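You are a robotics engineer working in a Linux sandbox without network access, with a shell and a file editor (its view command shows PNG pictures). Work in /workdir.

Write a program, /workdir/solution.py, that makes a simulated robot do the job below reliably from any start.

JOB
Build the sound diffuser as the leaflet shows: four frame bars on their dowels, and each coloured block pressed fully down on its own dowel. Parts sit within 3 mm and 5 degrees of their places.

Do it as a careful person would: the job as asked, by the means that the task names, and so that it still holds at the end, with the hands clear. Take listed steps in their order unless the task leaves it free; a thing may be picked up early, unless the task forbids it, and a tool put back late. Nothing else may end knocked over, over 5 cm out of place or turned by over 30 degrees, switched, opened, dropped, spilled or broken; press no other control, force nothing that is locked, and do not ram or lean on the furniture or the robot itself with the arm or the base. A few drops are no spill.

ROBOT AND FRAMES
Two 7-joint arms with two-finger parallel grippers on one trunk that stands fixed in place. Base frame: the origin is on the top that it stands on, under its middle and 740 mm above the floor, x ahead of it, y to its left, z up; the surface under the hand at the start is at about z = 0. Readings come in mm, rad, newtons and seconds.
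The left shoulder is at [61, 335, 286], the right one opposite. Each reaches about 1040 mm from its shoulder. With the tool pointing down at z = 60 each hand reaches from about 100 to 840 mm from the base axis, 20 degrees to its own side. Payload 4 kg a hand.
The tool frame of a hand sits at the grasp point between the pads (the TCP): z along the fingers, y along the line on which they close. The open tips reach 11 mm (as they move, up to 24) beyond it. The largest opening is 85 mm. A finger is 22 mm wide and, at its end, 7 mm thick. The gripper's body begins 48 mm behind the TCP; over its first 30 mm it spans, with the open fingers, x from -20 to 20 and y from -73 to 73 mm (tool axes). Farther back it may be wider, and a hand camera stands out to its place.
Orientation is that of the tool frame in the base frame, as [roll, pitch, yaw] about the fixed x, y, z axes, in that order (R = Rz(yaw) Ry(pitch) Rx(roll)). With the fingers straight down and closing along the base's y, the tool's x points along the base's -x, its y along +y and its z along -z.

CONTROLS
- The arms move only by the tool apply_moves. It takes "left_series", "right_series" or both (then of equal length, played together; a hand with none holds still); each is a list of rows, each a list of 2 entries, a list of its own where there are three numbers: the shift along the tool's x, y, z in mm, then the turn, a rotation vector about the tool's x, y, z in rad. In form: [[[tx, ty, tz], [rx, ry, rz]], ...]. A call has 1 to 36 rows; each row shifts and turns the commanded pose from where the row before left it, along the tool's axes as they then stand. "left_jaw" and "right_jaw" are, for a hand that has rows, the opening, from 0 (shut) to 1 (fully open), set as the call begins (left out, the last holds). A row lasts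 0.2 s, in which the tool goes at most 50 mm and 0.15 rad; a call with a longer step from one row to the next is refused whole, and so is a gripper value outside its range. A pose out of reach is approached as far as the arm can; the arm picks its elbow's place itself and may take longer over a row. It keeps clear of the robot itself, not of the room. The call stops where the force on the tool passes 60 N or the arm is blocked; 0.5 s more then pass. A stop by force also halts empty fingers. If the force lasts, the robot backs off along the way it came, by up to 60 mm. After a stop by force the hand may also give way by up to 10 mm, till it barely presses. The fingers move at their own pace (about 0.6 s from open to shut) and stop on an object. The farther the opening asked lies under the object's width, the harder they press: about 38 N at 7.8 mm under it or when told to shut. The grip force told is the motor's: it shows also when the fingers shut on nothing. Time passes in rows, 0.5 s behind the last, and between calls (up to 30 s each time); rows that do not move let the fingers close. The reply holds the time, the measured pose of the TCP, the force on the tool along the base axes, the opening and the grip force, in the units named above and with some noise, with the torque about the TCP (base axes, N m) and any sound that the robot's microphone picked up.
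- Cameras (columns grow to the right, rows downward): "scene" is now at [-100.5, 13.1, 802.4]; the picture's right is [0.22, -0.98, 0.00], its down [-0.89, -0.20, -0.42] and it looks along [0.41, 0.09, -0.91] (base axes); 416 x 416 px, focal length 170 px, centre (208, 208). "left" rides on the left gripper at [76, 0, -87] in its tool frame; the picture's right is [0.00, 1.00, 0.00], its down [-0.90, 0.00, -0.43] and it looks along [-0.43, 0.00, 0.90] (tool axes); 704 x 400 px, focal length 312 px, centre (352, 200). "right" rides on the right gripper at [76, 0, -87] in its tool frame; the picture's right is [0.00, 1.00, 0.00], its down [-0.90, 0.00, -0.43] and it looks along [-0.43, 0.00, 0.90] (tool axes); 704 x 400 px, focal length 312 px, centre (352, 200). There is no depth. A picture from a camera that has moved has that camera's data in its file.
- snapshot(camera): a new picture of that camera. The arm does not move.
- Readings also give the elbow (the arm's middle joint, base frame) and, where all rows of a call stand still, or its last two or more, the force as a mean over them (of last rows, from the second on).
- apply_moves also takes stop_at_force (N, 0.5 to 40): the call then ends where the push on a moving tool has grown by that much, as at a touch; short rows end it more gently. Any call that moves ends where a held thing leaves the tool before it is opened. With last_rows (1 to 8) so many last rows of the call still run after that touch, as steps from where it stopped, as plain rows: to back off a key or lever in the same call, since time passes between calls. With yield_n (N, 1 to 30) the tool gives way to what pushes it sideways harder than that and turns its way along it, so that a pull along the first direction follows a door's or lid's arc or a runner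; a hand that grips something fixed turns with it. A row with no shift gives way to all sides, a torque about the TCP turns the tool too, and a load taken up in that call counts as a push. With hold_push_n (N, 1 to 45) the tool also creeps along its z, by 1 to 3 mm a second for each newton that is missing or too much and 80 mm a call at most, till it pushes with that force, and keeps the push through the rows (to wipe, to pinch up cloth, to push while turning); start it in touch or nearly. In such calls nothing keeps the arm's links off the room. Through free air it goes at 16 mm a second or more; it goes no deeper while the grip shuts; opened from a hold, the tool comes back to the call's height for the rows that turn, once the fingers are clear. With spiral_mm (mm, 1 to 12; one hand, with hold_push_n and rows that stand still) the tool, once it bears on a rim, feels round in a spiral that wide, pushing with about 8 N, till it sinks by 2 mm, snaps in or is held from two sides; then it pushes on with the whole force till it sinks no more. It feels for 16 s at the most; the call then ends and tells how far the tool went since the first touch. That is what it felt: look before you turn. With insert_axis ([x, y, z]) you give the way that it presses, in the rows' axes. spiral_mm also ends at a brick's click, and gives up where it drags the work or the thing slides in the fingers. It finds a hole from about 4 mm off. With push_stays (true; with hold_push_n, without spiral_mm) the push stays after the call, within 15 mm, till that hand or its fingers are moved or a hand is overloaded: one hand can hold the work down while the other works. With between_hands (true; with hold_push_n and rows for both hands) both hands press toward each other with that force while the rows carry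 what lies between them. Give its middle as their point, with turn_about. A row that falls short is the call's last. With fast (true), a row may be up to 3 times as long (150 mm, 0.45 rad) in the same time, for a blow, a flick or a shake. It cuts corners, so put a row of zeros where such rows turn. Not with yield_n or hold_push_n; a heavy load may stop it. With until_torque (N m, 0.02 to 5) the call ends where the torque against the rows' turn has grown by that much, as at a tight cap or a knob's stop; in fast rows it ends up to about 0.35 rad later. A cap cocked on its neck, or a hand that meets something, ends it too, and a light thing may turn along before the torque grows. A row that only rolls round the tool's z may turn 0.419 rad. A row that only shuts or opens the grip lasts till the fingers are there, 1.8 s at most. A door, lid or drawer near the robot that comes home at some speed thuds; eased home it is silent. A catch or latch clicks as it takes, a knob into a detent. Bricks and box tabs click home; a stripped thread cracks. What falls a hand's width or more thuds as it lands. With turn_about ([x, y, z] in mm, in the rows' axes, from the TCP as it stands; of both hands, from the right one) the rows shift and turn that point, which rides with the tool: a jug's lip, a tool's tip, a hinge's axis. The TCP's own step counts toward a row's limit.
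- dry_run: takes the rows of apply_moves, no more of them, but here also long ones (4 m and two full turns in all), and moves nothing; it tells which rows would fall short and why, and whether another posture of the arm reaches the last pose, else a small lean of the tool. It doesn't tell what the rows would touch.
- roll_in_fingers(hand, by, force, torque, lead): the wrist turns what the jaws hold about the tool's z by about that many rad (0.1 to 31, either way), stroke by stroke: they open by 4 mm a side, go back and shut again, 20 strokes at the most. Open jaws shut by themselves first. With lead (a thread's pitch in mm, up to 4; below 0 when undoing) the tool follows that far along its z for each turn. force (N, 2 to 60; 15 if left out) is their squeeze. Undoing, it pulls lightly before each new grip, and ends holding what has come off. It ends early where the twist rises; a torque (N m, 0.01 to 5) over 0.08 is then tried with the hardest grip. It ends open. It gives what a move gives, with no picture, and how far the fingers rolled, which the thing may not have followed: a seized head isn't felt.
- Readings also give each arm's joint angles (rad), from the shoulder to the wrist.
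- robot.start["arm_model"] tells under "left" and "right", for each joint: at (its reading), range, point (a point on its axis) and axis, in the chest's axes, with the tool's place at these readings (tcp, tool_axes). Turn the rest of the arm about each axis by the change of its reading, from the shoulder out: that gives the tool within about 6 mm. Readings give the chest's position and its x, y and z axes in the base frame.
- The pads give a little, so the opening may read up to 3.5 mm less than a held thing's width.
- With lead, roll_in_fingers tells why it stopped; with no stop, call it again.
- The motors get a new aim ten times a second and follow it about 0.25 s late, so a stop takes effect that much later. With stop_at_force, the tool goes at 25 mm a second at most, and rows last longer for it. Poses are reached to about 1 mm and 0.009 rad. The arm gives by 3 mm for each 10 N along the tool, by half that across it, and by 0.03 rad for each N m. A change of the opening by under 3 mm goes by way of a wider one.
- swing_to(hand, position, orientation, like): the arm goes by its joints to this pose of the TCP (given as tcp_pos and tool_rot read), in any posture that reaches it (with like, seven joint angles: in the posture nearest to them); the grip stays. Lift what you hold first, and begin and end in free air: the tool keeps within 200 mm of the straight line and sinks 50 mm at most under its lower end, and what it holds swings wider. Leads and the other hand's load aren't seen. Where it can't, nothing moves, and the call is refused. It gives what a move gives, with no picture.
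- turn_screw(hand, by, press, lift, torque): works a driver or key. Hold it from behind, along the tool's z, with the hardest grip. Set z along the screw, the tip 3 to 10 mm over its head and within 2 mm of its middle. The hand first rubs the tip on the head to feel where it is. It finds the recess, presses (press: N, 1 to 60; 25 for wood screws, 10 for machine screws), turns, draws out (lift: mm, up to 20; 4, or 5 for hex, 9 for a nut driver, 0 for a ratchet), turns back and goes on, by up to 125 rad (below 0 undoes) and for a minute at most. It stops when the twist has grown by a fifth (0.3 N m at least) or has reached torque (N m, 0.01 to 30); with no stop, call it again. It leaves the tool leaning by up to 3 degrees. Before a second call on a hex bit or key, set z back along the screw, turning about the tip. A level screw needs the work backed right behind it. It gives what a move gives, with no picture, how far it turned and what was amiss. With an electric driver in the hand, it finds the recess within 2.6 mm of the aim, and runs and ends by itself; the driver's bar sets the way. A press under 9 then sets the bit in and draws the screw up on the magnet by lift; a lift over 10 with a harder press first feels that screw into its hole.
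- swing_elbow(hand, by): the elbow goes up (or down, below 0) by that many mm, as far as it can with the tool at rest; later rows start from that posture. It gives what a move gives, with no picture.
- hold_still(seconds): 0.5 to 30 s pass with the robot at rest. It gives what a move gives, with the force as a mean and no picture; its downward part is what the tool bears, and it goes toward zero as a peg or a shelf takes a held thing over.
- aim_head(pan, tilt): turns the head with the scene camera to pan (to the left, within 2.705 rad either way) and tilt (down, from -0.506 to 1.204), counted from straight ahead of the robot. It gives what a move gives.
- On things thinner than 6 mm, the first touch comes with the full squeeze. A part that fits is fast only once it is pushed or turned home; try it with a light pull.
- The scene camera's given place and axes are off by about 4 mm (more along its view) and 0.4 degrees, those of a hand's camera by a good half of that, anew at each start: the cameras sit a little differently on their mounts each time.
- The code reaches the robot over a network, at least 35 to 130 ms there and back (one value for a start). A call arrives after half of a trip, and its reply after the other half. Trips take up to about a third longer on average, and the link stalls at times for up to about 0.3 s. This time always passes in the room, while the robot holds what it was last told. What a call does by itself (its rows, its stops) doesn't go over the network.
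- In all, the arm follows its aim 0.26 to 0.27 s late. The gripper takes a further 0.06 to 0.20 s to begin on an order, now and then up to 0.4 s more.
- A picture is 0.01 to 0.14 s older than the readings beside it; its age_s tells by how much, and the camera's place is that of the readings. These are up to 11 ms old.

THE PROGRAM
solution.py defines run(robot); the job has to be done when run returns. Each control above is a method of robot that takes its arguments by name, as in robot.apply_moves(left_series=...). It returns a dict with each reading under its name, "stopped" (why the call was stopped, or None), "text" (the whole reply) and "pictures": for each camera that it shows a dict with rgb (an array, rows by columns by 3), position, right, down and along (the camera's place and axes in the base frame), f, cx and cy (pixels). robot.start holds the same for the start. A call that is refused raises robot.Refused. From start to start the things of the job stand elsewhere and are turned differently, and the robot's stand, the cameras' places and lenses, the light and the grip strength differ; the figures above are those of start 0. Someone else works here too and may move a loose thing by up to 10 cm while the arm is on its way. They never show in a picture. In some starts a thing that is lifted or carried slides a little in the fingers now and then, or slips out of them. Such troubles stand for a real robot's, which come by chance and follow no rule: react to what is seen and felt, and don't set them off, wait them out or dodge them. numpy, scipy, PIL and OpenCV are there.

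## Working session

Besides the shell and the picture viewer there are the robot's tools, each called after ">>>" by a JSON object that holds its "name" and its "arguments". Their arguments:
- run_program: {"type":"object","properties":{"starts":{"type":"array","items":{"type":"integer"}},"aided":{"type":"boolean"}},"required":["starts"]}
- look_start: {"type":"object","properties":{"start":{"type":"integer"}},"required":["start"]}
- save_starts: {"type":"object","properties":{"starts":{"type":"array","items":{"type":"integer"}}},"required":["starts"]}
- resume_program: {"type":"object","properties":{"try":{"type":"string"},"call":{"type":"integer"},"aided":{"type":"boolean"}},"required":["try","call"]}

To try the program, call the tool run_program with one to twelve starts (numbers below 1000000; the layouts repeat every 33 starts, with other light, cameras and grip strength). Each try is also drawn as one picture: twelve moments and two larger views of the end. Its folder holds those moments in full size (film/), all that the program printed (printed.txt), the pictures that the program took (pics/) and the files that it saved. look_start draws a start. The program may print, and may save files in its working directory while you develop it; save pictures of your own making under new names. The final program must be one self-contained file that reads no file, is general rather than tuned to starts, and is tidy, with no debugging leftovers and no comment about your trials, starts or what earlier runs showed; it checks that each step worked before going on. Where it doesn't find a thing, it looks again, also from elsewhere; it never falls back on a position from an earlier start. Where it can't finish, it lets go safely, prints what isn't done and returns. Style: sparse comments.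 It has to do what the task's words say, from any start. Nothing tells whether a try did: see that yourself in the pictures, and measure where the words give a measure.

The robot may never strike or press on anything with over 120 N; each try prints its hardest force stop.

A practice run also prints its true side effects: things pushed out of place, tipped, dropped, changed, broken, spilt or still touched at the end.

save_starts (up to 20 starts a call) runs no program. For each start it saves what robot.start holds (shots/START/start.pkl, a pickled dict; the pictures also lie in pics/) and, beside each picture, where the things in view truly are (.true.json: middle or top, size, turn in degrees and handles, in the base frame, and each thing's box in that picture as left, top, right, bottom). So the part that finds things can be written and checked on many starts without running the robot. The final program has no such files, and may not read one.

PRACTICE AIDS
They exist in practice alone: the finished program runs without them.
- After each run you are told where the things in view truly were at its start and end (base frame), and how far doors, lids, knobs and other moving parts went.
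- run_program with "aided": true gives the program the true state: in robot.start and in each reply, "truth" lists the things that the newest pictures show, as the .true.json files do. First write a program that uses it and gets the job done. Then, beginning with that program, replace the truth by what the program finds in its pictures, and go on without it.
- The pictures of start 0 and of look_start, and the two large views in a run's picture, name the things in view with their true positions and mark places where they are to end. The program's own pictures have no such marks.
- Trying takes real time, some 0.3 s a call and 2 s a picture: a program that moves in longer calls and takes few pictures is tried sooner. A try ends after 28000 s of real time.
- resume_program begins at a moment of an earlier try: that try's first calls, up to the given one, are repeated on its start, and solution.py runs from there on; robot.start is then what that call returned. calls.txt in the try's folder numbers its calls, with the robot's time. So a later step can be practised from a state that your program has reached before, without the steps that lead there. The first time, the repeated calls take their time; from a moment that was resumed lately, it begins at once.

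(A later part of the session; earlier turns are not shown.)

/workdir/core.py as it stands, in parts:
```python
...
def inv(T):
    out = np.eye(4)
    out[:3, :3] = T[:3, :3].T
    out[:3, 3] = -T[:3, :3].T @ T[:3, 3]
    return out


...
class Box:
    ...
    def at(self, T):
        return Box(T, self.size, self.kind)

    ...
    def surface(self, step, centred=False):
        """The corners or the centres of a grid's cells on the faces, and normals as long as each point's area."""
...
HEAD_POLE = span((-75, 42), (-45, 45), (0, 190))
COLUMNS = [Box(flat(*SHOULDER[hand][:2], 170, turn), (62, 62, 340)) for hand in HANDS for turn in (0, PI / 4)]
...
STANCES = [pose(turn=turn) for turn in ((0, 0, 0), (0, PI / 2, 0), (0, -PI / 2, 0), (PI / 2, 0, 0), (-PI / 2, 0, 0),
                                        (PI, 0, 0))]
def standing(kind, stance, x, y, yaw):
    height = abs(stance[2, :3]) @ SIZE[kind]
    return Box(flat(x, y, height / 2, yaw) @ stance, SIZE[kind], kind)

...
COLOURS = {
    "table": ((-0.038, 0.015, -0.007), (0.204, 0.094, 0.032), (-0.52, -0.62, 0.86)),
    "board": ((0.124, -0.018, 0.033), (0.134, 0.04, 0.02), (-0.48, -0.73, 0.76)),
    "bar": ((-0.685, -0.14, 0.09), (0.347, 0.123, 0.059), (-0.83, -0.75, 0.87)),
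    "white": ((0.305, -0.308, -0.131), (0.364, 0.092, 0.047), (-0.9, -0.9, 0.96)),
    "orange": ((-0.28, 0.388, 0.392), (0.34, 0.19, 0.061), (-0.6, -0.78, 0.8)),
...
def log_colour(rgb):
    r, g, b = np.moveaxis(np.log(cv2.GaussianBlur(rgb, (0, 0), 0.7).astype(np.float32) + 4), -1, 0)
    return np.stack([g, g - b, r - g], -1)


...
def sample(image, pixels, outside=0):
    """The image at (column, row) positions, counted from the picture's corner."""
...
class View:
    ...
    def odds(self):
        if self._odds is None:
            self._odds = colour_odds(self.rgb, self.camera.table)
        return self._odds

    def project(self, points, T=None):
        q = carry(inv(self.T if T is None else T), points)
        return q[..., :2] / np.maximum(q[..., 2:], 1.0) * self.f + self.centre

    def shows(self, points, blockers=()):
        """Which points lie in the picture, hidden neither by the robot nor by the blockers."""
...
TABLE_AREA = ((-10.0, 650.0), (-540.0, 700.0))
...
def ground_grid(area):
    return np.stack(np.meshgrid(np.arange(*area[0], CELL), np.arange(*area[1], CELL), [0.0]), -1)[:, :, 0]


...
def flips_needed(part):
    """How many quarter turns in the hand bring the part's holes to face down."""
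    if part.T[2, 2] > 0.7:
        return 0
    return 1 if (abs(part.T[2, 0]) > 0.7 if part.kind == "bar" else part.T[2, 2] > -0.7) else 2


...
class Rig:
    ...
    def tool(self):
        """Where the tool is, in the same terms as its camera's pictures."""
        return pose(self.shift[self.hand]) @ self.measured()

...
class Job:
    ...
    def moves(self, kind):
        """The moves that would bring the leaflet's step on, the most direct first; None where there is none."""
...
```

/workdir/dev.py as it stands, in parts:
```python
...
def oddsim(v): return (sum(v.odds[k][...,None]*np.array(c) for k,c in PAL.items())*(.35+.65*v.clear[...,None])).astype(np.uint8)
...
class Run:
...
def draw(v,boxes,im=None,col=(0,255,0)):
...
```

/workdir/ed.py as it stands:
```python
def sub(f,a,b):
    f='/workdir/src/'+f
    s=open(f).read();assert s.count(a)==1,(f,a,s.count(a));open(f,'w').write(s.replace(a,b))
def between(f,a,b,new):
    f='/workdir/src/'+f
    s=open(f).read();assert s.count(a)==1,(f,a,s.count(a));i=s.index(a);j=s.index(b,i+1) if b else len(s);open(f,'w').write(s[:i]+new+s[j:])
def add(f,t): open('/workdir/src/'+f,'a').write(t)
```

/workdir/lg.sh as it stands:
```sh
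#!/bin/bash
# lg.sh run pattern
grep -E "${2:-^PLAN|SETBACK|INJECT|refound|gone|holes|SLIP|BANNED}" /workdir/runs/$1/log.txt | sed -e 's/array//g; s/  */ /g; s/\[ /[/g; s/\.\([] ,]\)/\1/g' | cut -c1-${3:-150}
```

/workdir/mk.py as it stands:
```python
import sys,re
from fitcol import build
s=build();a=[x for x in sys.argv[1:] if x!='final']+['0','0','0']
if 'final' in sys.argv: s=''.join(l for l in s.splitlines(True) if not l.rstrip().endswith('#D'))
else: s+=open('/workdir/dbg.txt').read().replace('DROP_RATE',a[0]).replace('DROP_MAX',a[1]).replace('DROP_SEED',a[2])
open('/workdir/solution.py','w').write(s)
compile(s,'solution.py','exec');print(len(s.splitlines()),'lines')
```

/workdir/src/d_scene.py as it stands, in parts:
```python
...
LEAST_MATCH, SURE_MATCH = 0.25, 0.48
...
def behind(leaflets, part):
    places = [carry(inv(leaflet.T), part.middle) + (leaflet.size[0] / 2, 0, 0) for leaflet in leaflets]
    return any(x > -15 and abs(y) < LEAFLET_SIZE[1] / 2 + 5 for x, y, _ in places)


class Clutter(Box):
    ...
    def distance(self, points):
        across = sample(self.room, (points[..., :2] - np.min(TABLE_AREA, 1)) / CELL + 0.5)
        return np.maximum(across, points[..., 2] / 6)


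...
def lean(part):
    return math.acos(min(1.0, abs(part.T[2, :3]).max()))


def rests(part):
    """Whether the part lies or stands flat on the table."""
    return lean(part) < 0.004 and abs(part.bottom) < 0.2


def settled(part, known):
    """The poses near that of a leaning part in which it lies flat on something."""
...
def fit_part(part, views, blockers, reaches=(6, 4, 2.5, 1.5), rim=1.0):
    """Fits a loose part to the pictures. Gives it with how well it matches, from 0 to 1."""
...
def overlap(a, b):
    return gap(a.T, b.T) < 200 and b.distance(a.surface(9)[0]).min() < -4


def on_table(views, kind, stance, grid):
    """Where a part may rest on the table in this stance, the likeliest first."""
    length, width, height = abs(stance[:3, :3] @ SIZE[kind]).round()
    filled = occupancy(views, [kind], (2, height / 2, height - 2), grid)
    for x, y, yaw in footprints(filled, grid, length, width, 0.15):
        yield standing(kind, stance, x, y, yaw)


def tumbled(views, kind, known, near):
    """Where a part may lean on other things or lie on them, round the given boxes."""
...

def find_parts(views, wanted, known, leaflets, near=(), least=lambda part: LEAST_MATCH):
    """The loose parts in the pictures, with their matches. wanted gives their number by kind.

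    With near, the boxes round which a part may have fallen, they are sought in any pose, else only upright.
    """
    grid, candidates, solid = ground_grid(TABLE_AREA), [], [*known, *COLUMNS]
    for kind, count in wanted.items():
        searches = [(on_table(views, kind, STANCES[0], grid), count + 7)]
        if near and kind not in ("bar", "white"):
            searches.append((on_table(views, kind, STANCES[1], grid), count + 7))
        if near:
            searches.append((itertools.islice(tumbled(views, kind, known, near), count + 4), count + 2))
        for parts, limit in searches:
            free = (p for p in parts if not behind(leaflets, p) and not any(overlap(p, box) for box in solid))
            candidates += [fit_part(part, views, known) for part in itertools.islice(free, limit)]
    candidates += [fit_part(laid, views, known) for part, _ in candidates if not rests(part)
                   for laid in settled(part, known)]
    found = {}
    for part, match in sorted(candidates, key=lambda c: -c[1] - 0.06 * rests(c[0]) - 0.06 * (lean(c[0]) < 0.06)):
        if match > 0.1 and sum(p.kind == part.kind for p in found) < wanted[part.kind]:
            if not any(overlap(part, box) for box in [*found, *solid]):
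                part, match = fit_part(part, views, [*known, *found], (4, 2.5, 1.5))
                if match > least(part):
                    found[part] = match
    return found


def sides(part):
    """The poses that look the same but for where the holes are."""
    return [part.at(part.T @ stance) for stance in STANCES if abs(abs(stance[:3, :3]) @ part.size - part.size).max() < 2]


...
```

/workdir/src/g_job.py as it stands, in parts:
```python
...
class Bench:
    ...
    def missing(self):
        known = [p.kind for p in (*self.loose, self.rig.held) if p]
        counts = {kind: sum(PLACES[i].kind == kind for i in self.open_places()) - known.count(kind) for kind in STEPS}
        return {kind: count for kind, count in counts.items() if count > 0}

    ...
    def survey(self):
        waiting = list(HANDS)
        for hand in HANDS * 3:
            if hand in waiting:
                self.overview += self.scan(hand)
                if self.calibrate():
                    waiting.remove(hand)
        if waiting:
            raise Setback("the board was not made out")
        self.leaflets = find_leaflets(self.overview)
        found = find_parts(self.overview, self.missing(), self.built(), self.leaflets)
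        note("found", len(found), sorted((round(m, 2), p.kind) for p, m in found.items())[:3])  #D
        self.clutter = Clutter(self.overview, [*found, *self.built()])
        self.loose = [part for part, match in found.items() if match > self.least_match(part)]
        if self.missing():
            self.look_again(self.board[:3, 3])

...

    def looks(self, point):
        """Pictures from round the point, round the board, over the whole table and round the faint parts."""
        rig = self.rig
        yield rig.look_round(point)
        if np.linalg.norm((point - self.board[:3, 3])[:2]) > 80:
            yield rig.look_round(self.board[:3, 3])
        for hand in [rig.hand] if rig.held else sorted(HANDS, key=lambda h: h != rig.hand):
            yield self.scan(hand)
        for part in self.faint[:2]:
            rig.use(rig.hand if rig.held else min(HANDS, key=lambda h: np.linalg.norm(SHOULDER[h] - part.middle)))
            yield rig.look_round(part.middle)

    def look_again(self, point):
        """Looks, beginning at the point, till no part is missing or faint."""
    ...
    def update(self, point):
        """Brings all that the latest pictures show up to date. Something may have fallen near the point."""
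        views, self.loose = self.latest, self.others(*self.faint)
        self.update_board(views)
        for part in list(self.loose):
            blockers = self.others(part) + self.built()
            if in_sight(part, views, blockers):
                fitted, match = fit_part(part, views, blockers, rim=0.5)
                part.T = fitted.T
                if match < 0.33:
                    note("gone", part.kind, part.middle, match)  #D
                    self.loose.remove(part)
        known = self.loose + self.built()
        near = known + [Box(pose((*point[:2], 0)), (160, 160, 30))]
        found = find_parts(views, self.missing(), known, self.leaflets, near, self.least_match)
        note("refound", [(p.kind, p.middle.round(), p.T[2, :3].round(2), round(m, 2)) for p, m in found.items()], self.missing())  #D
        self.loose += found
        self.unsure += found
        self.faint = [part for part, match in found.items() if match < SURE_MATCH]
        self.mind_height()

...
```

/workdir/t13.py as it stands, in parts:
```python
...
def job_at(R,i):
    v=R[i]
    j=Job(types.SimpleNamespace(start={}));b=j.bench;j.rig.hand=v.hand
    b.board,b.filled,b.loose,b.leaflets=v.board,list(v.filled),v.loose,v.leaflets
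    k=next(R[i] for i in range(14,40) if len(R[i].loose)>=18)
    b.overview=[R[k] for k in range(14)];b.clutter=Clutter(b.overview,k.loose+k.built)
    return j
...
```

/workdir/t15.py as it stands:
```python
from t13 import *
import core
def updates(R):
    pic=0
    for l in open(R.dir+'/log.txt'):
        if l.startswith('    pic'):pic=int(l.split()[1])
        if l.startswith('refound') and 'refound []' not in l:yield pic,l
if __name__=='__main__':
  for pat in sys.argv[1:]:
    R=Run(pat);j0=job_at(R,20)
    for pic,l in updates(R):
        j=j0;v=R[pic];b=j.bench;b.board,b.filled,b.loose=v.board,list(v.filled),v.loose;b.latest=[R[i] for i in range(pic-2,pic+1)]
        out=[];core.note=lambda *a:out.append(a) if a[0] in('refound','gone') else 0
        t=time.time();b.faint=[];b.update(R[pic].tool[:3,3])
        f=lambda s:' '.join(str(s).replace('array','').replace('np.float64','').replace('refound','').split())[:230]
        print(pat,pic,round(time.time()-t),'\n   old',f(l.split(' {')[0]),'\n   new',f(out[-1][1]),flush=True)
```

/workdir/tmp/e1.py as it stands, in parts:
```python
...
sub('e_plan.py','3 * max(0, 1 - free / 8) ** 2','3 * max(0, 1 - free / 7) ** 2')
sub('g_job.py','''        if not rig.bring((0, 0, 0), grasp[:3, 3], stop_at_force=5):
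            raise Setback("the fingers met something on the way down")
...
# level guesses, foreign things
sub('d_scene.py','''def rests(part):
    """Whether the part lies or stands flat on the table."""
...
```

```bash
cd /workdir && python - <<'E'
from ed import *
between('d_scene.py','def find_parts(','def sides(','''def find_parts(views, wanted, known, leaflets, near=(), doubt=lambda part: 0):
    """The loose parts in the pictures, with their matches. wanted gives their number by kind.

    With near, the boxes round which a part may have fallen, they are sought in any pose, else only upright.
    """
    grid, candidates, solid = ground_grid(TABLE_AREA), [], [*known, *COLUMNS]
    for kind, count in wanted.items():
        searches = [(on_table(views, kind, STANCES[0], grid), count + 7)]
        if near and kind not in ("bar", "white"):
            searches.append((on_table(views, kind, STANCES[1], grid), count + 7))
        if near:
            searches.append((itertools.islice(tumbled(views, kind, known, near), count + 4), count + 2))
        for parts, limit in searches:
            free = (p for p in parts if not behind(leaflets, p) and not any(overlap(p, box) for box in solid))
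            candidates += [fit_part(part, views, known) for part in itertools.islice(free, limit)]
    candidates += [fit_part(laid, views, known) for part, _ in candidates if not rests(part)
                   for laid in settled(part, known)]
    ranks = {part: match - doubt(part) + 0.06 * rests(part) + 0.06 * (lean(part) < 0.06) for part, match in candidates}
    found = {}
    for part in sorted(ranks, key=ranks.get, reverse=True):
        if ranks[part] > 0.2 and sum(p.kind == part.kind for p in found) < wanted[part.kind]:
            if not any(overlap(part, box) for box in [*found, *solid]):
                part, match = fit_part(part, views, [*known, *found], (4, 2.5, 1.5))
                if match - doubt(part) > LEAST_MATCH:
                    found[part] = match - doubt(part)
    return found


''')
between('g_job.py','''        self.loose = [part for part, match in found.items()''','''    def looks(''','''        self.loose = [part for part in found if not self.doubt(part)]
        if self.missing():
            self.look_again(self.board[:3, 3])

    def doubt(self, part):
        """Pieces of the other things on the table may look a little like parts."""
        return 0.25 * (self.clutter.distance(part.middle * (1, 1, 0)) < 1)

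''')
sub('g_job.py','near, self.least_match)','near, self.doubt)')
E
python -c "import dev"; python t15.py 017_start19 | grep -A2 -E "116|155" | cut -c1-170; cat > t20.py <<'E'
from dev import *
ims=[]
for n,i in (('019_start42',8),('019_start38',8),('019_start52',1)):
    R=Run(n);v=R[i];ims+=[v.rgb,oddsim(v)]
grid(ims,2,s=.8)
E
python t20.py
```

```text
017_start19 116 2 
   old [('white', ([446., 696., 18.]), ([0., 0., 1.]), 0.6), ('white', ([ 68., 251., 18.]), ([0., 0., 1.]), 0.57)] 
   new [('white', ([ 68., 251., 18.]), ([0., 0., 1.]), (0.57)), ('white', ([139., 261., 18.]), ([0., 0., 1.]), (0.49))]
017_start19 155 1 
   old [('white', ([132., 312., 18.]), ([0., 0., 1.]), 0.41)] 
   new [('white', ([132., 312., 18.]), ([0., 0., 1.]), (0.41))]
```

View /workdir/tmp/m.png

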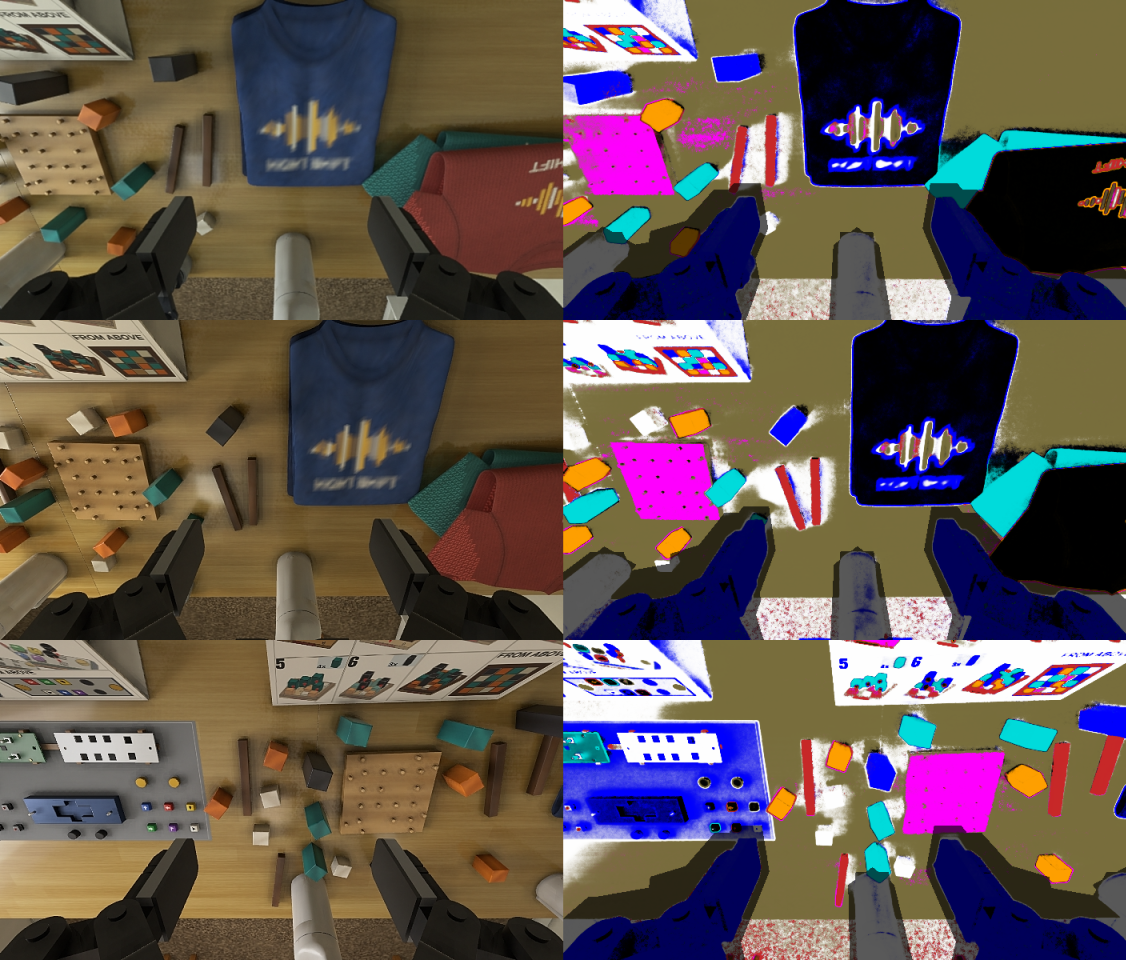

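```bash
cd /workdir && cat colours.txt fitcol.py; cat > t21.py <<'E'
from t13 import *
X=[];RS=[]
for d in sorted(glob.glob('runs/01[4589]_*')):
    try:R=Run(d.split('/')[1]);j=job_at(R,20)
    except Exception: continue
    b=j.bench;k=R[14];g=ground_grid(((150,520),(350,700))).reshape(-1,3);g=g[b.clutter.distance(g)<1]
    RS.append(d.split('/')[1])
    for v in b.overview:
        ok=v.shows(g,k.loose+k.leaflets);px=v.project(g[ok])
        if len(px)<300:continue
        c=sample(log_colour(v.rgb),px)-v.camera.table;o=sample(v.odds['black']+v.odds['white'],px)
        c=c[(o>.5)&(abs(c[:,0]-np.median(c[:,0]))<.4)];X.append(c[np.random.default_rng(0).integers(len(c),size=200)])
x=np.vstack(X).astype(float);w=np.ones(len(x))
for it in range(30):
    m=w@x/w.sum();C=((x-m).T*w)@(x-m)/w.sum();d2=((x-m)@np.linalg.inv(C)*(x-m)).sum(1);w=10/(7+d2)*(d2<30)
s=np.sqrt(np.diag(C));Q=C/np.outer(s,s);f=lambda a,n:tuple(round(float(q),n) for q in a)
grey=(f(m,3), f(s,3), f([Q[0,1],Q[0,2],Q[1,2]],2));print(grey)
for n in RS[::2]:
    out=[]
    for on in (0,1):
        core.COLOURS.pop('grey',0)
        if on:core.COLOURS['grey']=grey
        R=Run(n);V=[R[i] for i in range(14)];k=R[14]
        out.append([round(fit_part(p,V,[q for q in k.loose if q is not p]+k.built)[1],2) for p in k.loose if p.kind in('black','white')])
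    print(n,*out,flush=True)
R=Run('019_start52');grid([oddsim(R[1]),oddsim(R[0])],2,s=.8)
E
python t21.py
```

```text
    "table": ((-0.038, 0.015, -0.007), (0.204, 0.094, 0.032), (-0.52, -0.62, 0.86)),
    "board": ((0.124, -0.018, 0.033), (0.134, 0.04, 0.02), (-0.48, -0.73, 0.76)),
    "bar": ((-0.685, -0.14, 0.09), (0.347, 0.123, 0.059), (-0.83, -0.75, 0.87)),
    "white": ((0.305, -0.308, -0.131), (0.364, 0.092, 0.047), (-0.9, -0.9, 0.96)),
    "orange": ((-0.28, 0.388, 0.392), (0.34, 0.19, 0.061), (-0.6, -0.78, 0.8)),
    "teal": ((-0.242, -0.361, -0.813), (0.347, 0.09, 0.172), (-0.82, -0.46, 0.63)),
    "black": ((-0.866, -0.357, -0.122), (0.297, 0.114, 0.054), (-0.67, -0.72, 0.87)),
import sys,glob,pickle,numpy as np,cv2
def build(col=None):
    s=''.join(open(f).read() for f in sorted(glob.glob('/workdir/src/*.py')))
    return s.replace('#COL#',open('/workdir/colours.txt').read().rstrip('\n'))
((0.072, -0.459, -0.217), (0.154, 0.026, 0.01), (-0.16, -0.03, 0.66))
014_start2 [np.float64(0.93), np.float64(0.85), np.float64(0.84), np.float64(0.78), np.float64(0.83), np.float64(0.69)] [np.float64(0.92), np.float64(0.85), np.float64(0.84), np.float64(0.77), np.float64(0.82), np.float64(0.69)]
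014_start6 [np.float64(0.86), np.float64(0.76), np.float64(0.72), np.float64(0.7), np.float64(0.76), np.float64(0.59)] [np.float64(0.85), np.float64(0.75), np.float64(0.72), np.float64(0.7), np.float64(0.75), np.float64(0.58)]
014_start8 [np.float64(0.82), np.float64(0.74), np.float64(0.74), np.float64(0.66), np.float64(0.6), np.float64(0.49)] [np.float64(0.82), np.float64(0.74), np.float64(0.74), np.float64(0.66), np.float64(0.6), np.float64(0.49)]
015_start11 [np.float64(0.83), np.float64(0.8), np.float64(0.78), np.float64(0.76), np.float64(0.74), np.float64(0.58)] [np.float64(0.83), np.float64(0.79), np.float64(0.78), np.float64(0.76), np.float64(0.74), np.float64(0.58)]
018_start22 [np.float64(0.77), np.float64(0.76), np.float64(0.74), np.float64(0.58), np.float64(0.57), np.float64(0.55)] [np.float64(0.76), np.float64(0.77), np.float64(0.74), np.float64(0.58), np.float64(0.57), np.float64(0.55)]
018_start24 [np.float64(0.88), np.float64(0.8), np.float64(0.7), np.float64(0.65), np.float64(0.6), np.float64(0.69)] [np.float64(0.87), np.float64(0.78), np.float64(0.69), np.float64(0.67), np.float64(0.6), np.float64(0.69)]
018_start28 [np.float64(0.83), np.float64(0.73), np.float64(0.78), np.float64(0.67), np.float64(0.67), np.float64(0.64)] [np.float64(0.82), np.float64(0.73), np.float64(0.78), np.float64(0.66), np.float64(0.67), np.float64(0.64)]
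019_start30 [np.float64(0.67), np.float64(0.65), np.float64(0.58), np.float64(0.48), np.float64(0.51), np.float64(0.47)] [np.float64(0.67), np.float64(0.64), np.float64(0.58), np.float64(0.48), np.float64(0.51), np.float64(0.47)]
019_start35 [np.float64(0.85), np.float64(0.76), np.float64(0.81), np.float64(0.74), np.float64(0.74), np.float64(0.71)] [np.float64(0.84), np.float64(0.76), np.float64(0.81), np.float64(0.74), np.float64(0.74), np.float64(0.71)]
019_start37 [np.float64(0.81), np.float64(0.83), np.float64(0.73), np.float64(0.73), np.float64(0.67), np.float64(0.82)] [np.float64(0.81), np.float64(0.82), np.float64(0.74), np.float64(0.73), np.float64(0.66), np.float64(0.82)]
019_start41 [np.float64(0.82), np.float64(0.8), np.float64(0.78), np.float64(0.66), np.float64(0.71), np.float64(0.45)] [np.float64(0.82), np.float64(0.8), np.float64(0.78), np.float64(0.66), np.float64(0.71), np.float64(0.44)]
019_start51 [np.float64(0.75), np.float64(0.75), np.float64(0.7), np.float64(0.63), np.float64(0.58), np.float64(0.51)] [np.float64(0.75), np.float64(0.75), np.float64(0.7), np.float64(0.62), np.float64(0.58), np.float64(0.51)]
```

View /workdir/tmp/m.png

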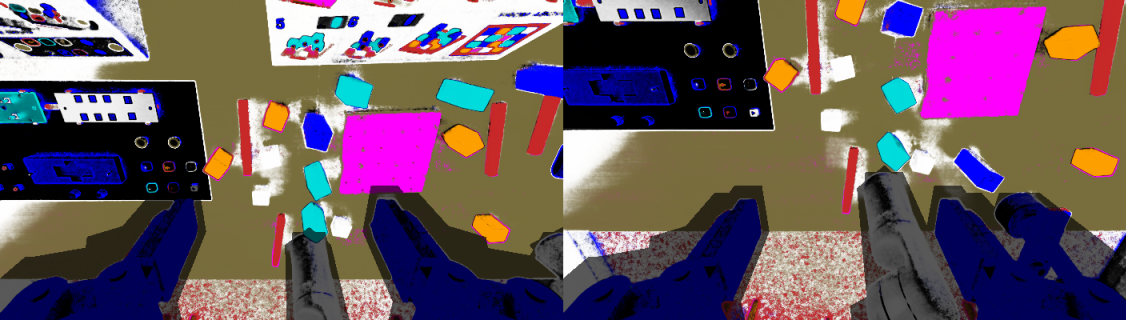

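```bash
cd /workdir && echo '    "grey": ((0.072, -0.459, -0.217), (0.154, 0.026, 0.01), (-0.16, -0.03, 0.66)),' >> colours.txt && python -c "import dev" && cat > t22.py <<'E'
from t13 import *
R=Run('019_start37');j=job_at(R,20);b=j.bench;kind=sys.argv[1];st=int(sys.argv[2]);rng=np.random.default_rng(0)
b.loose=[]
for x in range(200,-1,-40):
    row=''
    for y in range(480,-20,-40):
        p=standing(kind,STANCES[st],x,y,rng.uniform(0,6.3));b.loose=[p]
        if min(c.distance(p.surface(9)[0]).min() for c in COLUMNS+[HEAD_POLE])<8:row+=' # ';continue
        plan=next(filter(None,j.moves(kind)),None)
        row+=' . ' if not plan else (' P' if isinstance(plan,Shove) else ' '+plan.hand[0])+('+' if plan.place is not None or flips_needed(p.at(plan.target))<flips_needed(p) else '-')
    print(x,'\t',row,flush=True)
E
(python t22.py teal 1 > tmp/a.txt 2>&1 &); python t22.py white 0; python t22.py bar 0; cat tmp/a.txt
```

```text
200 	  l+ l+ l+ r+ r+ r+ r+ r+ r+ r+ r+ l+ l+
160 	  l+ l+ l+ l+ l+ r+ r+ r+ r+ r+ r+ l+ l+
120 	  l+ l+ l+ #  #  r+ r+ r+ r+ r+ r+ l+ l+
80 	  l+ l+ .  #  #  #  r+ r+ r+ r+ r+ l+ l+
40 	  l+ l+ l+ #  #  #  .  r+ r+ r+ r+ #  # 
0 	  l+ l+ l+ #  #  r+ r+ r+ r+ r+ r+ #  # 
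200 	  l+ l+ l+ l+ r+ r+ r+ r+ r+ r+ r+ r+ l+
160 	  l+ l+ l+ r+ #  r+ r+ r+ r+ r+ r+ r+ l+
120 	  l+ l+ #  #  l+ #  r+ r+ r+ r+ r+ l+ # 
80 	  l+ l+ #  #  #  #  #  r+ r+ r+ r+ r+ r+
40 	  l+ l+ #  #  #  #  #  r+ r+ #  #  #  # 
0 	  l+ l+ #  #  #  #  r+ r+ r+ r+ #  #  # 
200 	  l- l+ l+ l+ l+ l+ r+ l+ r+ l+ l+ r+ l+
```

```bash
cd /workdir && sleep 100; cat tmp/a.txt; pkill -f t22.py; python mk.py; rm -rf runs/00[3-9]*/pics runs/01[0-7]*/pics
```

```text
200 	  l- l+ l+ l+ l+ l+ r+ l+ r+ l+ l+ r+ l+
160 	  l+ l- l+ l+ r- r- r- l+ l+ r- r- r- r+
120 	  l+ l+ #  #  #  #  r- r- r+ r- r- l+ l+
80 	  l+ l- #  #  #  #  #  r- r- r+ l+ r- P-
40 	  l- l+ #  #  #  #  #  r- r+ r- #  #  # 
0 	  r+ l+ #  #  #  #  l+ r+ l+ r+ #  #  # 
1867 lines
```

>>> {"name": "run_program", "arguments": {"starts": [53,54,39,40,43,44]}}

```text
start 53: the program ran to its end; ended at 736 s after 492 calls; force stops 0; side effects: none; picture: runs/020_start53/film.png
truly, at the start (base frame, mm): diffuser back board middle [296.0, 185.0, 15.0], turned -92.0 degrees; frame bar middle [288.0, 463.0, 9.0], turned -8.0 degrees; frame bar middle [288.0, -86.0, 9.0], turned -176.0 degrees; frame bar middle [244.0, 544.0, 9.0], turned 177.0 degrees; frame bar middle [294.0, -142.0, 9.0], turned 178.0 degrees; white block middle [413.0, 441.0, 18.0], turned -177.0 degrees; white block middle [465.0, 166.0, 18.0], turned 105.0 degrees; white block middle [506.0, 468.0, 18.0], turned -78.0 degrees; orange block middle [460.0, -25.0, 30.0], turned -150.0 degrees; orange block middle [469.0, 54.0, 30.0], turned -134.0 degrees; orange block middle [471.0, 350.0, 30.0], turned -87.0 degrees; teal block middle [235.0, 28.0, 43.0], turned 5.0 degrees; teal block middle [145.0, 350.0, 43.0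], turned -52.0 degrees; teal block middle [462.0, 258.0, 43.0], turned 105.0 degrees; teal block middle [339.0, 341.0, 43.0], turned 166.0 degrees; black block middle [360.0, -28.0, 55.0], turned -69.0 degrees
truly, at the end (base frame, mm): diffuser back board middle [298.0, 186.0, 15.0], turned -93.0 degrees; frame bar middle [383.0, 191.0, 29.0], turned -93.0 degrees; frame bar middle [303.0, 101.0, 29.0], turned -3.0 degrees; frame bar middle [294.0, 271.0, 29.0], turned 177.0 degrees; frame bar middle [213.0, 182.0, 29.0], turned -93.0 degrees; white block middle [351.0, 127.0, 38.0], turned 87.0 degrees; white block middle [320.0, 241.0, 38.0], turned 87.0 degrees; white block middle [241.0, 170.0, 38.0], turned 177.0 degrees; orange block middle [355.0, 202.0, 50.0], turned 177.0 degrees; orange block middle [245.0, 245.0, 50.0], turned 178.0 degrees; orange block middle [278.0, 168.0, 50.0], turned 87.0 degrees; orange block middle [239.0, 133.0, 50.0], turned 87.0 degrees; teal block middle [282.0, 243.0, 63.0], turned -92.0 degrees; teal block middle [276.0, 131.0, 63.0], turned 176.0 degrees; teal block middle [353.0, 165.0, 63.0], turned 87.0 degrees; teal block middle [318.0, 204.0, 63.0], turned 177.0 degrees
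bar is not where it was; All parts are fitted.

start 54: the program ran to its end; ended at 775 s after 506 calls; force stops 0; side effects: none; picture: runs/020_start54/film.png
truly, at the start (base frame, mm): diffuser back board middle [272.0, 135.0, 15.0], turned -88.0 degrees; frame bar middle [270.0, 412.0, 9.0], turned -180.0 degrees; frame bar middle [118.0, -67.0, 9.0], turned 95.0 degrees; frame bar middle [182.0, 490.0, 9.0], turned 162.0 degrees; frame bar middle [269.0, -197.0, 9.0], turned 177.0 degrees; white block middle [333.0, 360.0, 18.0], turned 173.0 degrees; white block middle [223.0, -2.0, 18.0], turned -17.0 degrees; white block middle [98.0, 202.0, 18.0], turned 9.0 degrees; orange block middle [307.0, -120.0, 30.0], turned 41.0 degrees; orange block middle [390.0, 335.0, 30.0], turned -74.0 degrees; orange block middle [435.0, 260.0, 30.0], turned 95.0 degrees; orange block middle [228.0, 359.0, 30.0], turned -66.0 degrees; teal block middle [393.0, -156.0, 43.0], turned -65.0 degrees; teal block middle [177.0, 287.0, 43.0], turned -35.0 degrees; teal block middle [409.0, 124.0, 43.0], turned -15.0 degrees; teal block middle [424.0, 429.0, 43.0], turned 155.0 degrees
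truly, at the end (base frame, mm): diffuser back board middle [273.0, 136.0, 15.0], turned -89.0 degrees; frame bar middle [188.0, 126.0, 29.0], turned 91.0 degrees; frame bar middle [262.0, 220.0, 29.0], turned 1.0 degrees; frame bar middle [357.0, 145.0, 29.0], turned 91.0 degrees; frame bar middle [283.0, 51.0, 29.0], turned -179.0 degrees; white block middle [330.0, 80.0, 38.0], turned 91.0 degrees; white block middle [290.0, 192.0, 38.0], turned 1.0 degrees; white block middle [217.0, 116.0, 38.0], turned -180.0 degrees; orange block middle [216.0, 191.0, 50.0], turned 0.0 degrees; orange block middle [329.0, 155.0, 50.0], turned -179.0 degrees; orange block middle [254.0, 117.0, 50.0], turned 91.0 degrees; orange block middle [217.0, 79.0, 50.0], turned -89.0 degrees; teal block middle [253.0, 192.0, 63.0], turned -179.0 degrees; teal block middle [291.0, 155.0, 63.0], turned -179.0 degrees; teal block middle [329.0, 118.0, 63.0], turned -89.0 degrees; teal block middle [255.0, 79.0, 63.0], turned 1.0 degrees
black slipped out; All parts are fitted.

start 39: the program ran to its end; ended at 836 s after 520 calls; force stops 0; side effects: none; picture: runs/020_start39/film.png
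truly, at the start (base frame, mm): diffuser back board middle [325.0, 190.0, 15.0], turned -90.0 degrees; frame bar middle [251.0, 478.0, 9.0], turned -176.0 degrees; frame bar middle [280.0, -86.0, 9.0], turned 175.0 degrees; frame bar middle [463.0, 526.0, 9.0], turned -28.0 degrees; frame bar middle [408.0, -145.0, 9.0], turned 174.0 degrees; white block middle [461.0, 305.0, 18.0], turned 157.0 degrees; white block middle [148.0, 64.0, 18.0], turned -124.0 degrees; white block middle [159.0, 321.0, 18.0], turned 178.0 degrees; orange block middle [160.0, 179.0, 30.0], turned 135.0 degrees; orange block middle [456.0, 374.0, 30.0], turned -99.0 degrees; orange block middle [130.0, 257.0, 30.0], turned 35.0 degrees; orange block middle [295.0, 400.0, 30.0], turned -94.0 degrees; teal block middle [466.0, 195.0, 43.0], turned -61.0 degrees; teal block middle [257.0, 342.0, 43.0], turned 106.0 degrees; teal block middle [365.0, -1.0, 43.0], turned -110.0 degrees; teal block middle [368.0, 385.0, 43.0], turned 93.0 degrees
truly, at the end (base frame, mm): diffuser back board middle [326.0, 190.0, 15.0], turned -90.0 degrees; frame bar middle [410.0, 198.0, 29.0], turned -90.0 degrees; frame bar middle [317.0, 275.0, 29.0], turned 0.0 degrees; frame bar middle [334.0, 105.0, 29.0], turned 0.0 degrees; frame bar middle [241.0, 182.0, 29.0], turned -90.0 degrees; white block middle [345.0, 246.0, 38.0], turned -1.0 degrees; white block middle [269.0, 171.0, 38.0], turned 89.0 degrees; white block middle [382.0, 133.0, 38.0], turned 90.0 degrees; orange block middle [382.0, 208.0, 50.0], turned 0.0 degrees; orange block middle [270.0, 246.0, 50.0], turned -1.0 degrees; orange block middle [307.0, 171.0, 50.0], turned -90.0 degrees; orange block middle [269.0, 134.0, 50.0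], turned 180.0 degrees; teal block middle [382.0, 171.0, 63.0], turned -90.0 degrees; teal block middle [307.0, 134.0, 63.0], turned 0.0 degrees; teal block middle [307.0, 246.0, 63.0], turned -91.0 degrees; teal block middle [344.0, 209.0, 63.0], turned 0.0 degrees
orange did not go onto its dowel; All parts are fitted.

start 40: the program ran to its end; ended at 758 s after 503 calls; force stops 0; side effects: none; picture: runs/020_start40/film.png
truly, at the start (base frame, mm): diffuser back board middle [325.0, 90.0, 15.0], turned -90.0 degrees; frame bar middle [347.0, 362.0, 9.0], turned -177.0 degrees; frame bar middle [135.0, -111.0, 9.0], turned 60.0 degrees; frame bar middle [419.0, 438.0, 9.0], turned 20.0 degrees; frame bar middle [300.0, -183.0, 9.0], turned -3.0 degrees; white block middle [240.0, 229.0, 18.0], turned -153.0 degrees; white block middle [170.0, 36.0, 18.0], turned 102.0 degrees; white block middle [53.0, 200.0, 18.0], turned 8.0 degrees; orange block middle [167.0, 179.0, 30.0], turned 148.0 degrees; orange block middle [196.0, 379.0, 30.0], turned 168.0 degrees; orange block middle [447.0, -86.0, 30.0], turned 145.0 degrees; orange block middle [336.0, 310.0, 30.0], turned -173.0 degrees; teal block middle [354.0, -105.0, 43.0], turned 143.0 degrees; teal block middle [412.0, 256.0, 43.0], turned -160.0 degrees; teal block middle [571.0, -178.0, 43.0], turned -19.0 degrees; teal block middle [466.0, 171.0, 43.0], turned -59.0 degrees
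truly, at the end (base frame, mm): diffuser back board middle [324.0, 91.0, 15.0], turned -90.0 degrees; frame bar middle [332.0, 7.0, 29.0], turned 180.0 degrees; frame bar middle [316.0, 176.0, 29.0], turned 0.0 degrees; frame bar middle [239.0, 83.0, 29.0], turned -90.0 degrees; frame bar middle [409.0, 100.0, 29.0], turned -91.0 degrees; white block middle [268.0, 73.0, 38.0], turned 90.0 degrees; white block middle [343.0, 147.0, 38.0], turned 90.0 degrees; white block middle [380.0, 35.0, 38.0], turned -90.0 degrees; orange block middle [305.0, 73.0, 50.0], turned -1.0 degrees; orange block middle [268.0, 36.0, 50.0], turned 180.0 degrees; orange block middle [381.0, 110.0, 50.0], turned -1.0 degrees; orange block middle [268.0, 148.0, 50.0], turned 89.0 degrees; teal block middle [380.0, 72.0, 63.0], turned 90.0 degrees; teal block middle [305.0, 35.0, 63.0], turned 90.0 degrees; teal block middle [306.0, 148.0, 63.0], turned -90.0 degrees; teal block middle [343.0, 110.0, 63.0], turned 180.0 degrees
black slipped out; All parts are fitted.

start 43: the program ran to its end; ended at 712 s after 470 calls; force stops 0; side effects: none; picture: runs/020_start43/film.png
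truly, at the start (base frame, mm): diffuser back board middle [332.0, 169.0, 15.0], turned -86.0 degrees; frame bar middle [373.0, 392.0, 9.0], turned 180.0 degrees; frame bar middle [335.0, -160.0, 9.0], turned 12.0 degrees; frame bar middle [159.0, 462.0, 9.0], turned 171.0 degrees; frame bar middle [165.0, -173.0, 9.0], turned 95.0 degrees; white block middle [258.0, 318.0, 18.0], turned 94.0 degrees; white block middle [249.0, 25.0, 18.0], turned -135.0 degrees; white block middle [353.0, 470.0, 18.0], turned -90.0 degrees; orange block middle [178.0, 60.0, 30.0], turned 112.0 degrees; orange block middle [431.0, 310.0, 30.0], turned 43.0 degrees; orange block middle [140.0, 170.0, 30.0], turned 33.0 degrees; orange block middle [160.0, 353.0, 30.0], turned 4.0 degrees; teal block middle [383.0, -10.0, 43.0], turned -150.0 degrees; teal block middle [318.0, 307.0, 43.0], turned 15.0 degrees; teal block middle [473.0, -66.0, 43.0], turned -14.0 degrees; teal block middle [455.0, 514.0, 43.0], turned 23.0 degrees
truly, at the end (base frame, mm): diffuser back board middle [333.0, 171.0, 15.0], turned -86.0 degrees; frame bar middle [347.0, 87.0, 29.0], turned -176.0 degrees; frame bar middle [249.0, 156.0, 29.0], turned 94.0 degrees; frame bar middle [318.0, 255.0, 29.0], turned -176.0 degrees; frame bar middle [417.0, 186.0, 29.0], turned 94.0 degrees; white block middle [393.0, 119.0, 38.0], turned 4.0 degrees; white block middle [348.0, 228.0, 38.0], turned -176.0 degrees; white block middle [278.0, 148.0, 38.0], turned -176.0 degrees; orange block middle [315.0, 151.0, 50.0], turned 4.0 degrees; orange block middle [273.0, 223.0, 50.0], turned 94.0 degrees; orange block middle [388.0, 193.0, 50.0], turned -86.0 degrees; orange block middle [281.0, 111.0, 50.0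], turned -176.0 degrees; teal block middle [310.0, 226.0, 63.0], turned 4.0 degrees; teal block middle [318.0, 113.0, 63.0], turned -86.0 degrees; teal block middle [350.0, 191.0, 63.0], turned 94.0 degrees; teal block middle [390.0, 156.0, 63.0], turned 4.0 degrees
All parts are fitted.

start 44: the program ran to its end; ended at 841 s after 534 calls; force stops 0; side effects: none; picture: runs/020_start44/film.png
truly, at the start (base frame, mm): diffuser back board middle [325.0, -10.0, 15.0], turned -90.0 degrees; frame bar middle [367.0, 266.0, 9.0], turned 172.0 degrees; frame bar middle [185.0, -310.0, 9.0], turned -80.0 degrees; frame bar middle [348.0, 348.0, 9.0], turned -177.0 degrees; frame bar middle [357.0, -351.0, 9.0], turned -179.0 degrees; white block middle [106.0, 182.0, 18.0], turned -106.0 degrees; white block middle [126.0, -51.0, 18.0], turned -153.0 degrees; white block middle [186.0, 235.0, 18.0], turned -151.0 degrees; orange block middle [470.0, 36.0, 30.0], turned -177.0 degrees; orange block middle [168.0, 112.0, 30.0], turned 117.0 degrees; orange block middle [465.0, -198.0, 30.0], turned 96.0 degrees; orange block middle [455.0, 151.0, 30.0], turned 15.0 degrees; teal block middle [384.0, -271.0, 43.0], turned 42.0 degrees; teal block middle [491.0, 297.0, 43.0], turned 148.0 degrees; teal block middle [142.0, -143.0, 43.0], turned 129.0 degrees; teal block middle [309.0, 200.0, 43.0], turned 63.0 degrees
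truly, at the end (base frame, mm): diffuser back board middle [325.0, -10.0, 15.0], turned -90.0 degrees; frame bar middle [241.0, -19.0, 29.0], turned 90.0 degrees; frame bar middle [335.0, -95.0, 29.0], turned 0.0 degrees; frame bar middle [316.0, 74.0, 29.0], turned 180.0 degrees; frame bar middle [410.0, -1.0, 29.0], turned -90.0 degrees; white block middle [382.0, -66.0, 38.0], turned 90.0 degrees; white block middle [344.0, 46.0, 38.0], turned -180.0 degrees; white block middle [269.0, -29.0, 38.0], turned 180.0 degrees; orange block middle [269.0, 46.0, 50.0], turned 90.0 degrees; orange block middle [382.0, 9.0, 50.0], turned 0.0 degrees; orange block middle [307.0, -29.0, 50.0], turned 0.0 degrees; orange block middle [269.0, -67.0, 50.0], turned -90.0 degrees; teal block middle [307.0, 46.0, 63.0], turned -90.0 degrees; teal block middle [344.0, 9.0, 63.0], turned 90.0 degrees; teal block middle [307.0, -66.0, 63.0], turned 90.0 degrees; teal block middle [382.0, -29.0, 63.0], turned 1.0 degrees
teal slipped out; teal slipped out; teal slipped out; All parts are fitted.
```

```bash
cd /workdir; n=$(grep -n "did not go" runs/020_start39/log.txt | head -1 | cut -d: -f1); head -$n runs/020_start39/log.txt | tac | sed '/^PLAN/q' | tac | grep -v '^      mv' | cut -c1-140 | sed 's/  */ /g'; cat > t23.py <<'E'
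import glob,re,sys,numpy as np
for d in sorted(glob.glob('runs/%s*'%sys.argv[1])):
    L=[l for l in open(d+'/log.txt') if l.startswith('  seated')][-18:]
    if len(L)<18:continue
    r=[re.match(r'  seated (\d+) \[(.*?)\] (\S+) (\S+) (\S+) (\S+)',l) for l in L]
    off=[float(m[3]) for m in r];print(d[5:],'max off',max(off),'black',off[-3:],'least support',min(float(m[4]) for m in r),'taps',sum(l.startswith('  tap') for l in open(d+'/log.txt')))
E
python t23.py 020
```

```text
PLAN orange right [130. 257. 30.] 8 [305. 172. 50.] 1.0 (2.17, -0.3) (0.01, -0.3) [ 3.69 0. 19.55] 16.0 
 pic 50
 part [-0.03 0.11 0. ] 0.85 0.95
 pic 51
 part [-0.57 0.87 0. ] 0.03 0.98
 pic 52
 held [ 5.41 -0.54 10.51] [ 0.1 -0.01 -0.09] 0.44 0.81 SLIP
 board [-0.3 -0.04 1.07] -0.06 0.92 451
 pic 53
 held [ 0.04 0.29 -0.07] [-0.08 0.01 0.05] 0.65 0.65 
 board [0.03 0.41 0.73] 0.01 0.92 458
 off [-0.41 -0.85 1.19]
 down 27.59 [-0.5, -0.7, 0.1]
 tap [0. 0. 0.] -0.3 [-0.7, -2.3, 8.5]
 tap [2. 0. 0.] 0.4 [-0.3, -1.7, 8.5]
 tap [-1. 1.73 0. ] -1.1 [-0.6, -1.2, 7.2]
 tap [-1. -1.73 0. ] -0.6 [-0.4, -2.5, 7.2]
 tap [1. 1.73 0. ] -0.4 [-1.1, -1.8, 6.7]
 tap [-2. 0. 0.] -1.1 [-0.5, -2.2, 7.2]
 tap [ 1. -1.73 0. ] -0.3 [-0.5, -1.3, 9.0]
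 tap [2.94 1.7 0. ] -0.6 [-1.0, 0.2, 7.7]
 tap [0. 3.4 0. ] -1.7 [-0.2, 0.1, 5.8]
 tap [-2.94 1.7 0. ] -1.8 [0.7, 0.0, 4.6]
 tap [-2.94 -1.7 0. ] -2.0 [0.3, -1.7, 4.3]
 tap [-0. -3.4 0. ] -1.4 [-0.3, -1.8, 8.8]
 tap [ 2.94 -1.7 0. ] -1.0 [0.0, -1.0, 7.8]
 pic 54
 held [1.71 0. 0.42] [-0.1 0.01 -0.01] 0.66 0.66 
 board [-0.17 0.27 0.81] 0.01 0.94 458
 off [ 1.01 -0.3 0.11]
 down 25.11 [-0.4, -0.3, -0.2]
 tap [0. 0. 0.] -0.7 [-0.5, -2.4, 8.2]
 tap [2. 0. 0.] -0.7 [-0.8, -1.5, 8.6]
 tap [-1. 1.73 0. ] -1.5 [-0.1, -1.0, 6.6]
 tap [-1. -1.73 0. ] -1.2 [-0.6, -1.7, 6.0]
 tap [1. 1.73 0. ] -0.9 [-0.7, -1.7, 7.9]
 tap [-2. 0. 0.] -1.5 [-0.8, -1.4, 5.2]
 tap [ 1. -1.73 0. ] -1.4 [-1.0, -2.9, 9.1]
 tap [2.94 1.7 0. ] -1.4 [0.3, -2.2, 8.3]
 tap [0. 3.4 0. ] -1.8 [-1.0, -1.6, 6.4]
 tap [-2.94 1.7 0. ] -2.3 [2.1, -0.6, 7.5]
 tap [-2.94 -1.7 0. ] -2.2 [1.3, -1.0, 6.7]
 tap [-0. -3.4 0. ] -1.8 [-1.0, -1.3, 6.8]
 tap [ 2.94 -1.7 0. ] -1.4 [0.1, -1.1, 5.7]
SETBACK the orange part did not go onto its dowel
020_start39 max off 2.03 black [1.05, 0.96, 2.03] least support 0.92 taps 27
020_start40 max off 2.28 black [1.41, 1.0, 2.28] least support 0.85 taps 20
020_start43 max off 1.9 black [1.77, 0.99, 1.9] least support 0.82 taps 6
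020_start44 max off 3.01 black [1.62, 0.84, 0.91] least support 0.8 taps 4
020_start53 max off 3.33 black [0.91, 0.67, 3.02] least support 0.84 taps 8
020_start54 max off 2.0 black [1.47, 0.68, 1.67] least support 0.9 taps 6
```

```bash
cd /workdir && python - <<'E'
from dev import *
R=Run('020_start39');ims=[]
for i,k in ((52,52),(52,53),(53,54),(54,55)):
    v=R[i];h=R[k].held;im=draw(v,[h.at(v.tool@h.T)]);ims.append(im[60:400,180:524])
grid(ims,4,s=1.1)
E
./lg.sh 020_start39 'PLAN orange|held|SETB|RESID.*orange' 130 | sed -n '/130/,$p' | head -14
```

```text
PLAN orange right [130 257 30] 8 [305 172 50] 1.0 (2.17, -0.3) (0.01, -0.3) [3.69 0 19.55] 16.0 
 held [5.41 -0.54 10.51] [0.1 -0.01 -0.09] 0.44 0.81 SLIP
 held [0.04 0.29 -0.07] [-0.08 0.01 0.05] 0.65 0.65 
 held [1.71 0 0.42] [-0.1 0.01 -0.01] 0.66 0.66 
SETBACK the orange part did not go onto its dowel
PLAN orange right [322 165 259] None [121 122 30] 0.2 (2.55, 0.0) (2.36, -0.3) [10.21 -0.27 30.23] 0 
 held [-1.53 -0.93 13.24] [1.13 -9.73 -0.43] 0.51 0.92 SLIP
PLAN orange right [124 122 30] 8 [306 172 50] 0.0 (-0.79, 0.0) (-3.14, -0.0) [0 0 17.71] 16.0 
 held [-0.14 0.22 -0.47] [0.04 -0.04 0.01] 1.0 1.0 
 held [0.01 -0.04 -0.05] [-0 -0.03 -0.01] 1.0 1.0 
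 RESID right orange [-0.59 0.59 0.44] 0 [-2.2, -3.8, 2.8]
PLAN orange left [456 374 30] 9 [268 247 50] 1.3 (1.43, -0.15) (-3.14, -0.15) [1.87 -0 18.77] 16.0 
 held [-0.45 -0.03 -0.48] [-0.04 -0.04 0 ] 0.95 0.95 
 held [0.25 -0.05 -0.11] [0.02 -0.01 0.01] 1.0 1.0 
```

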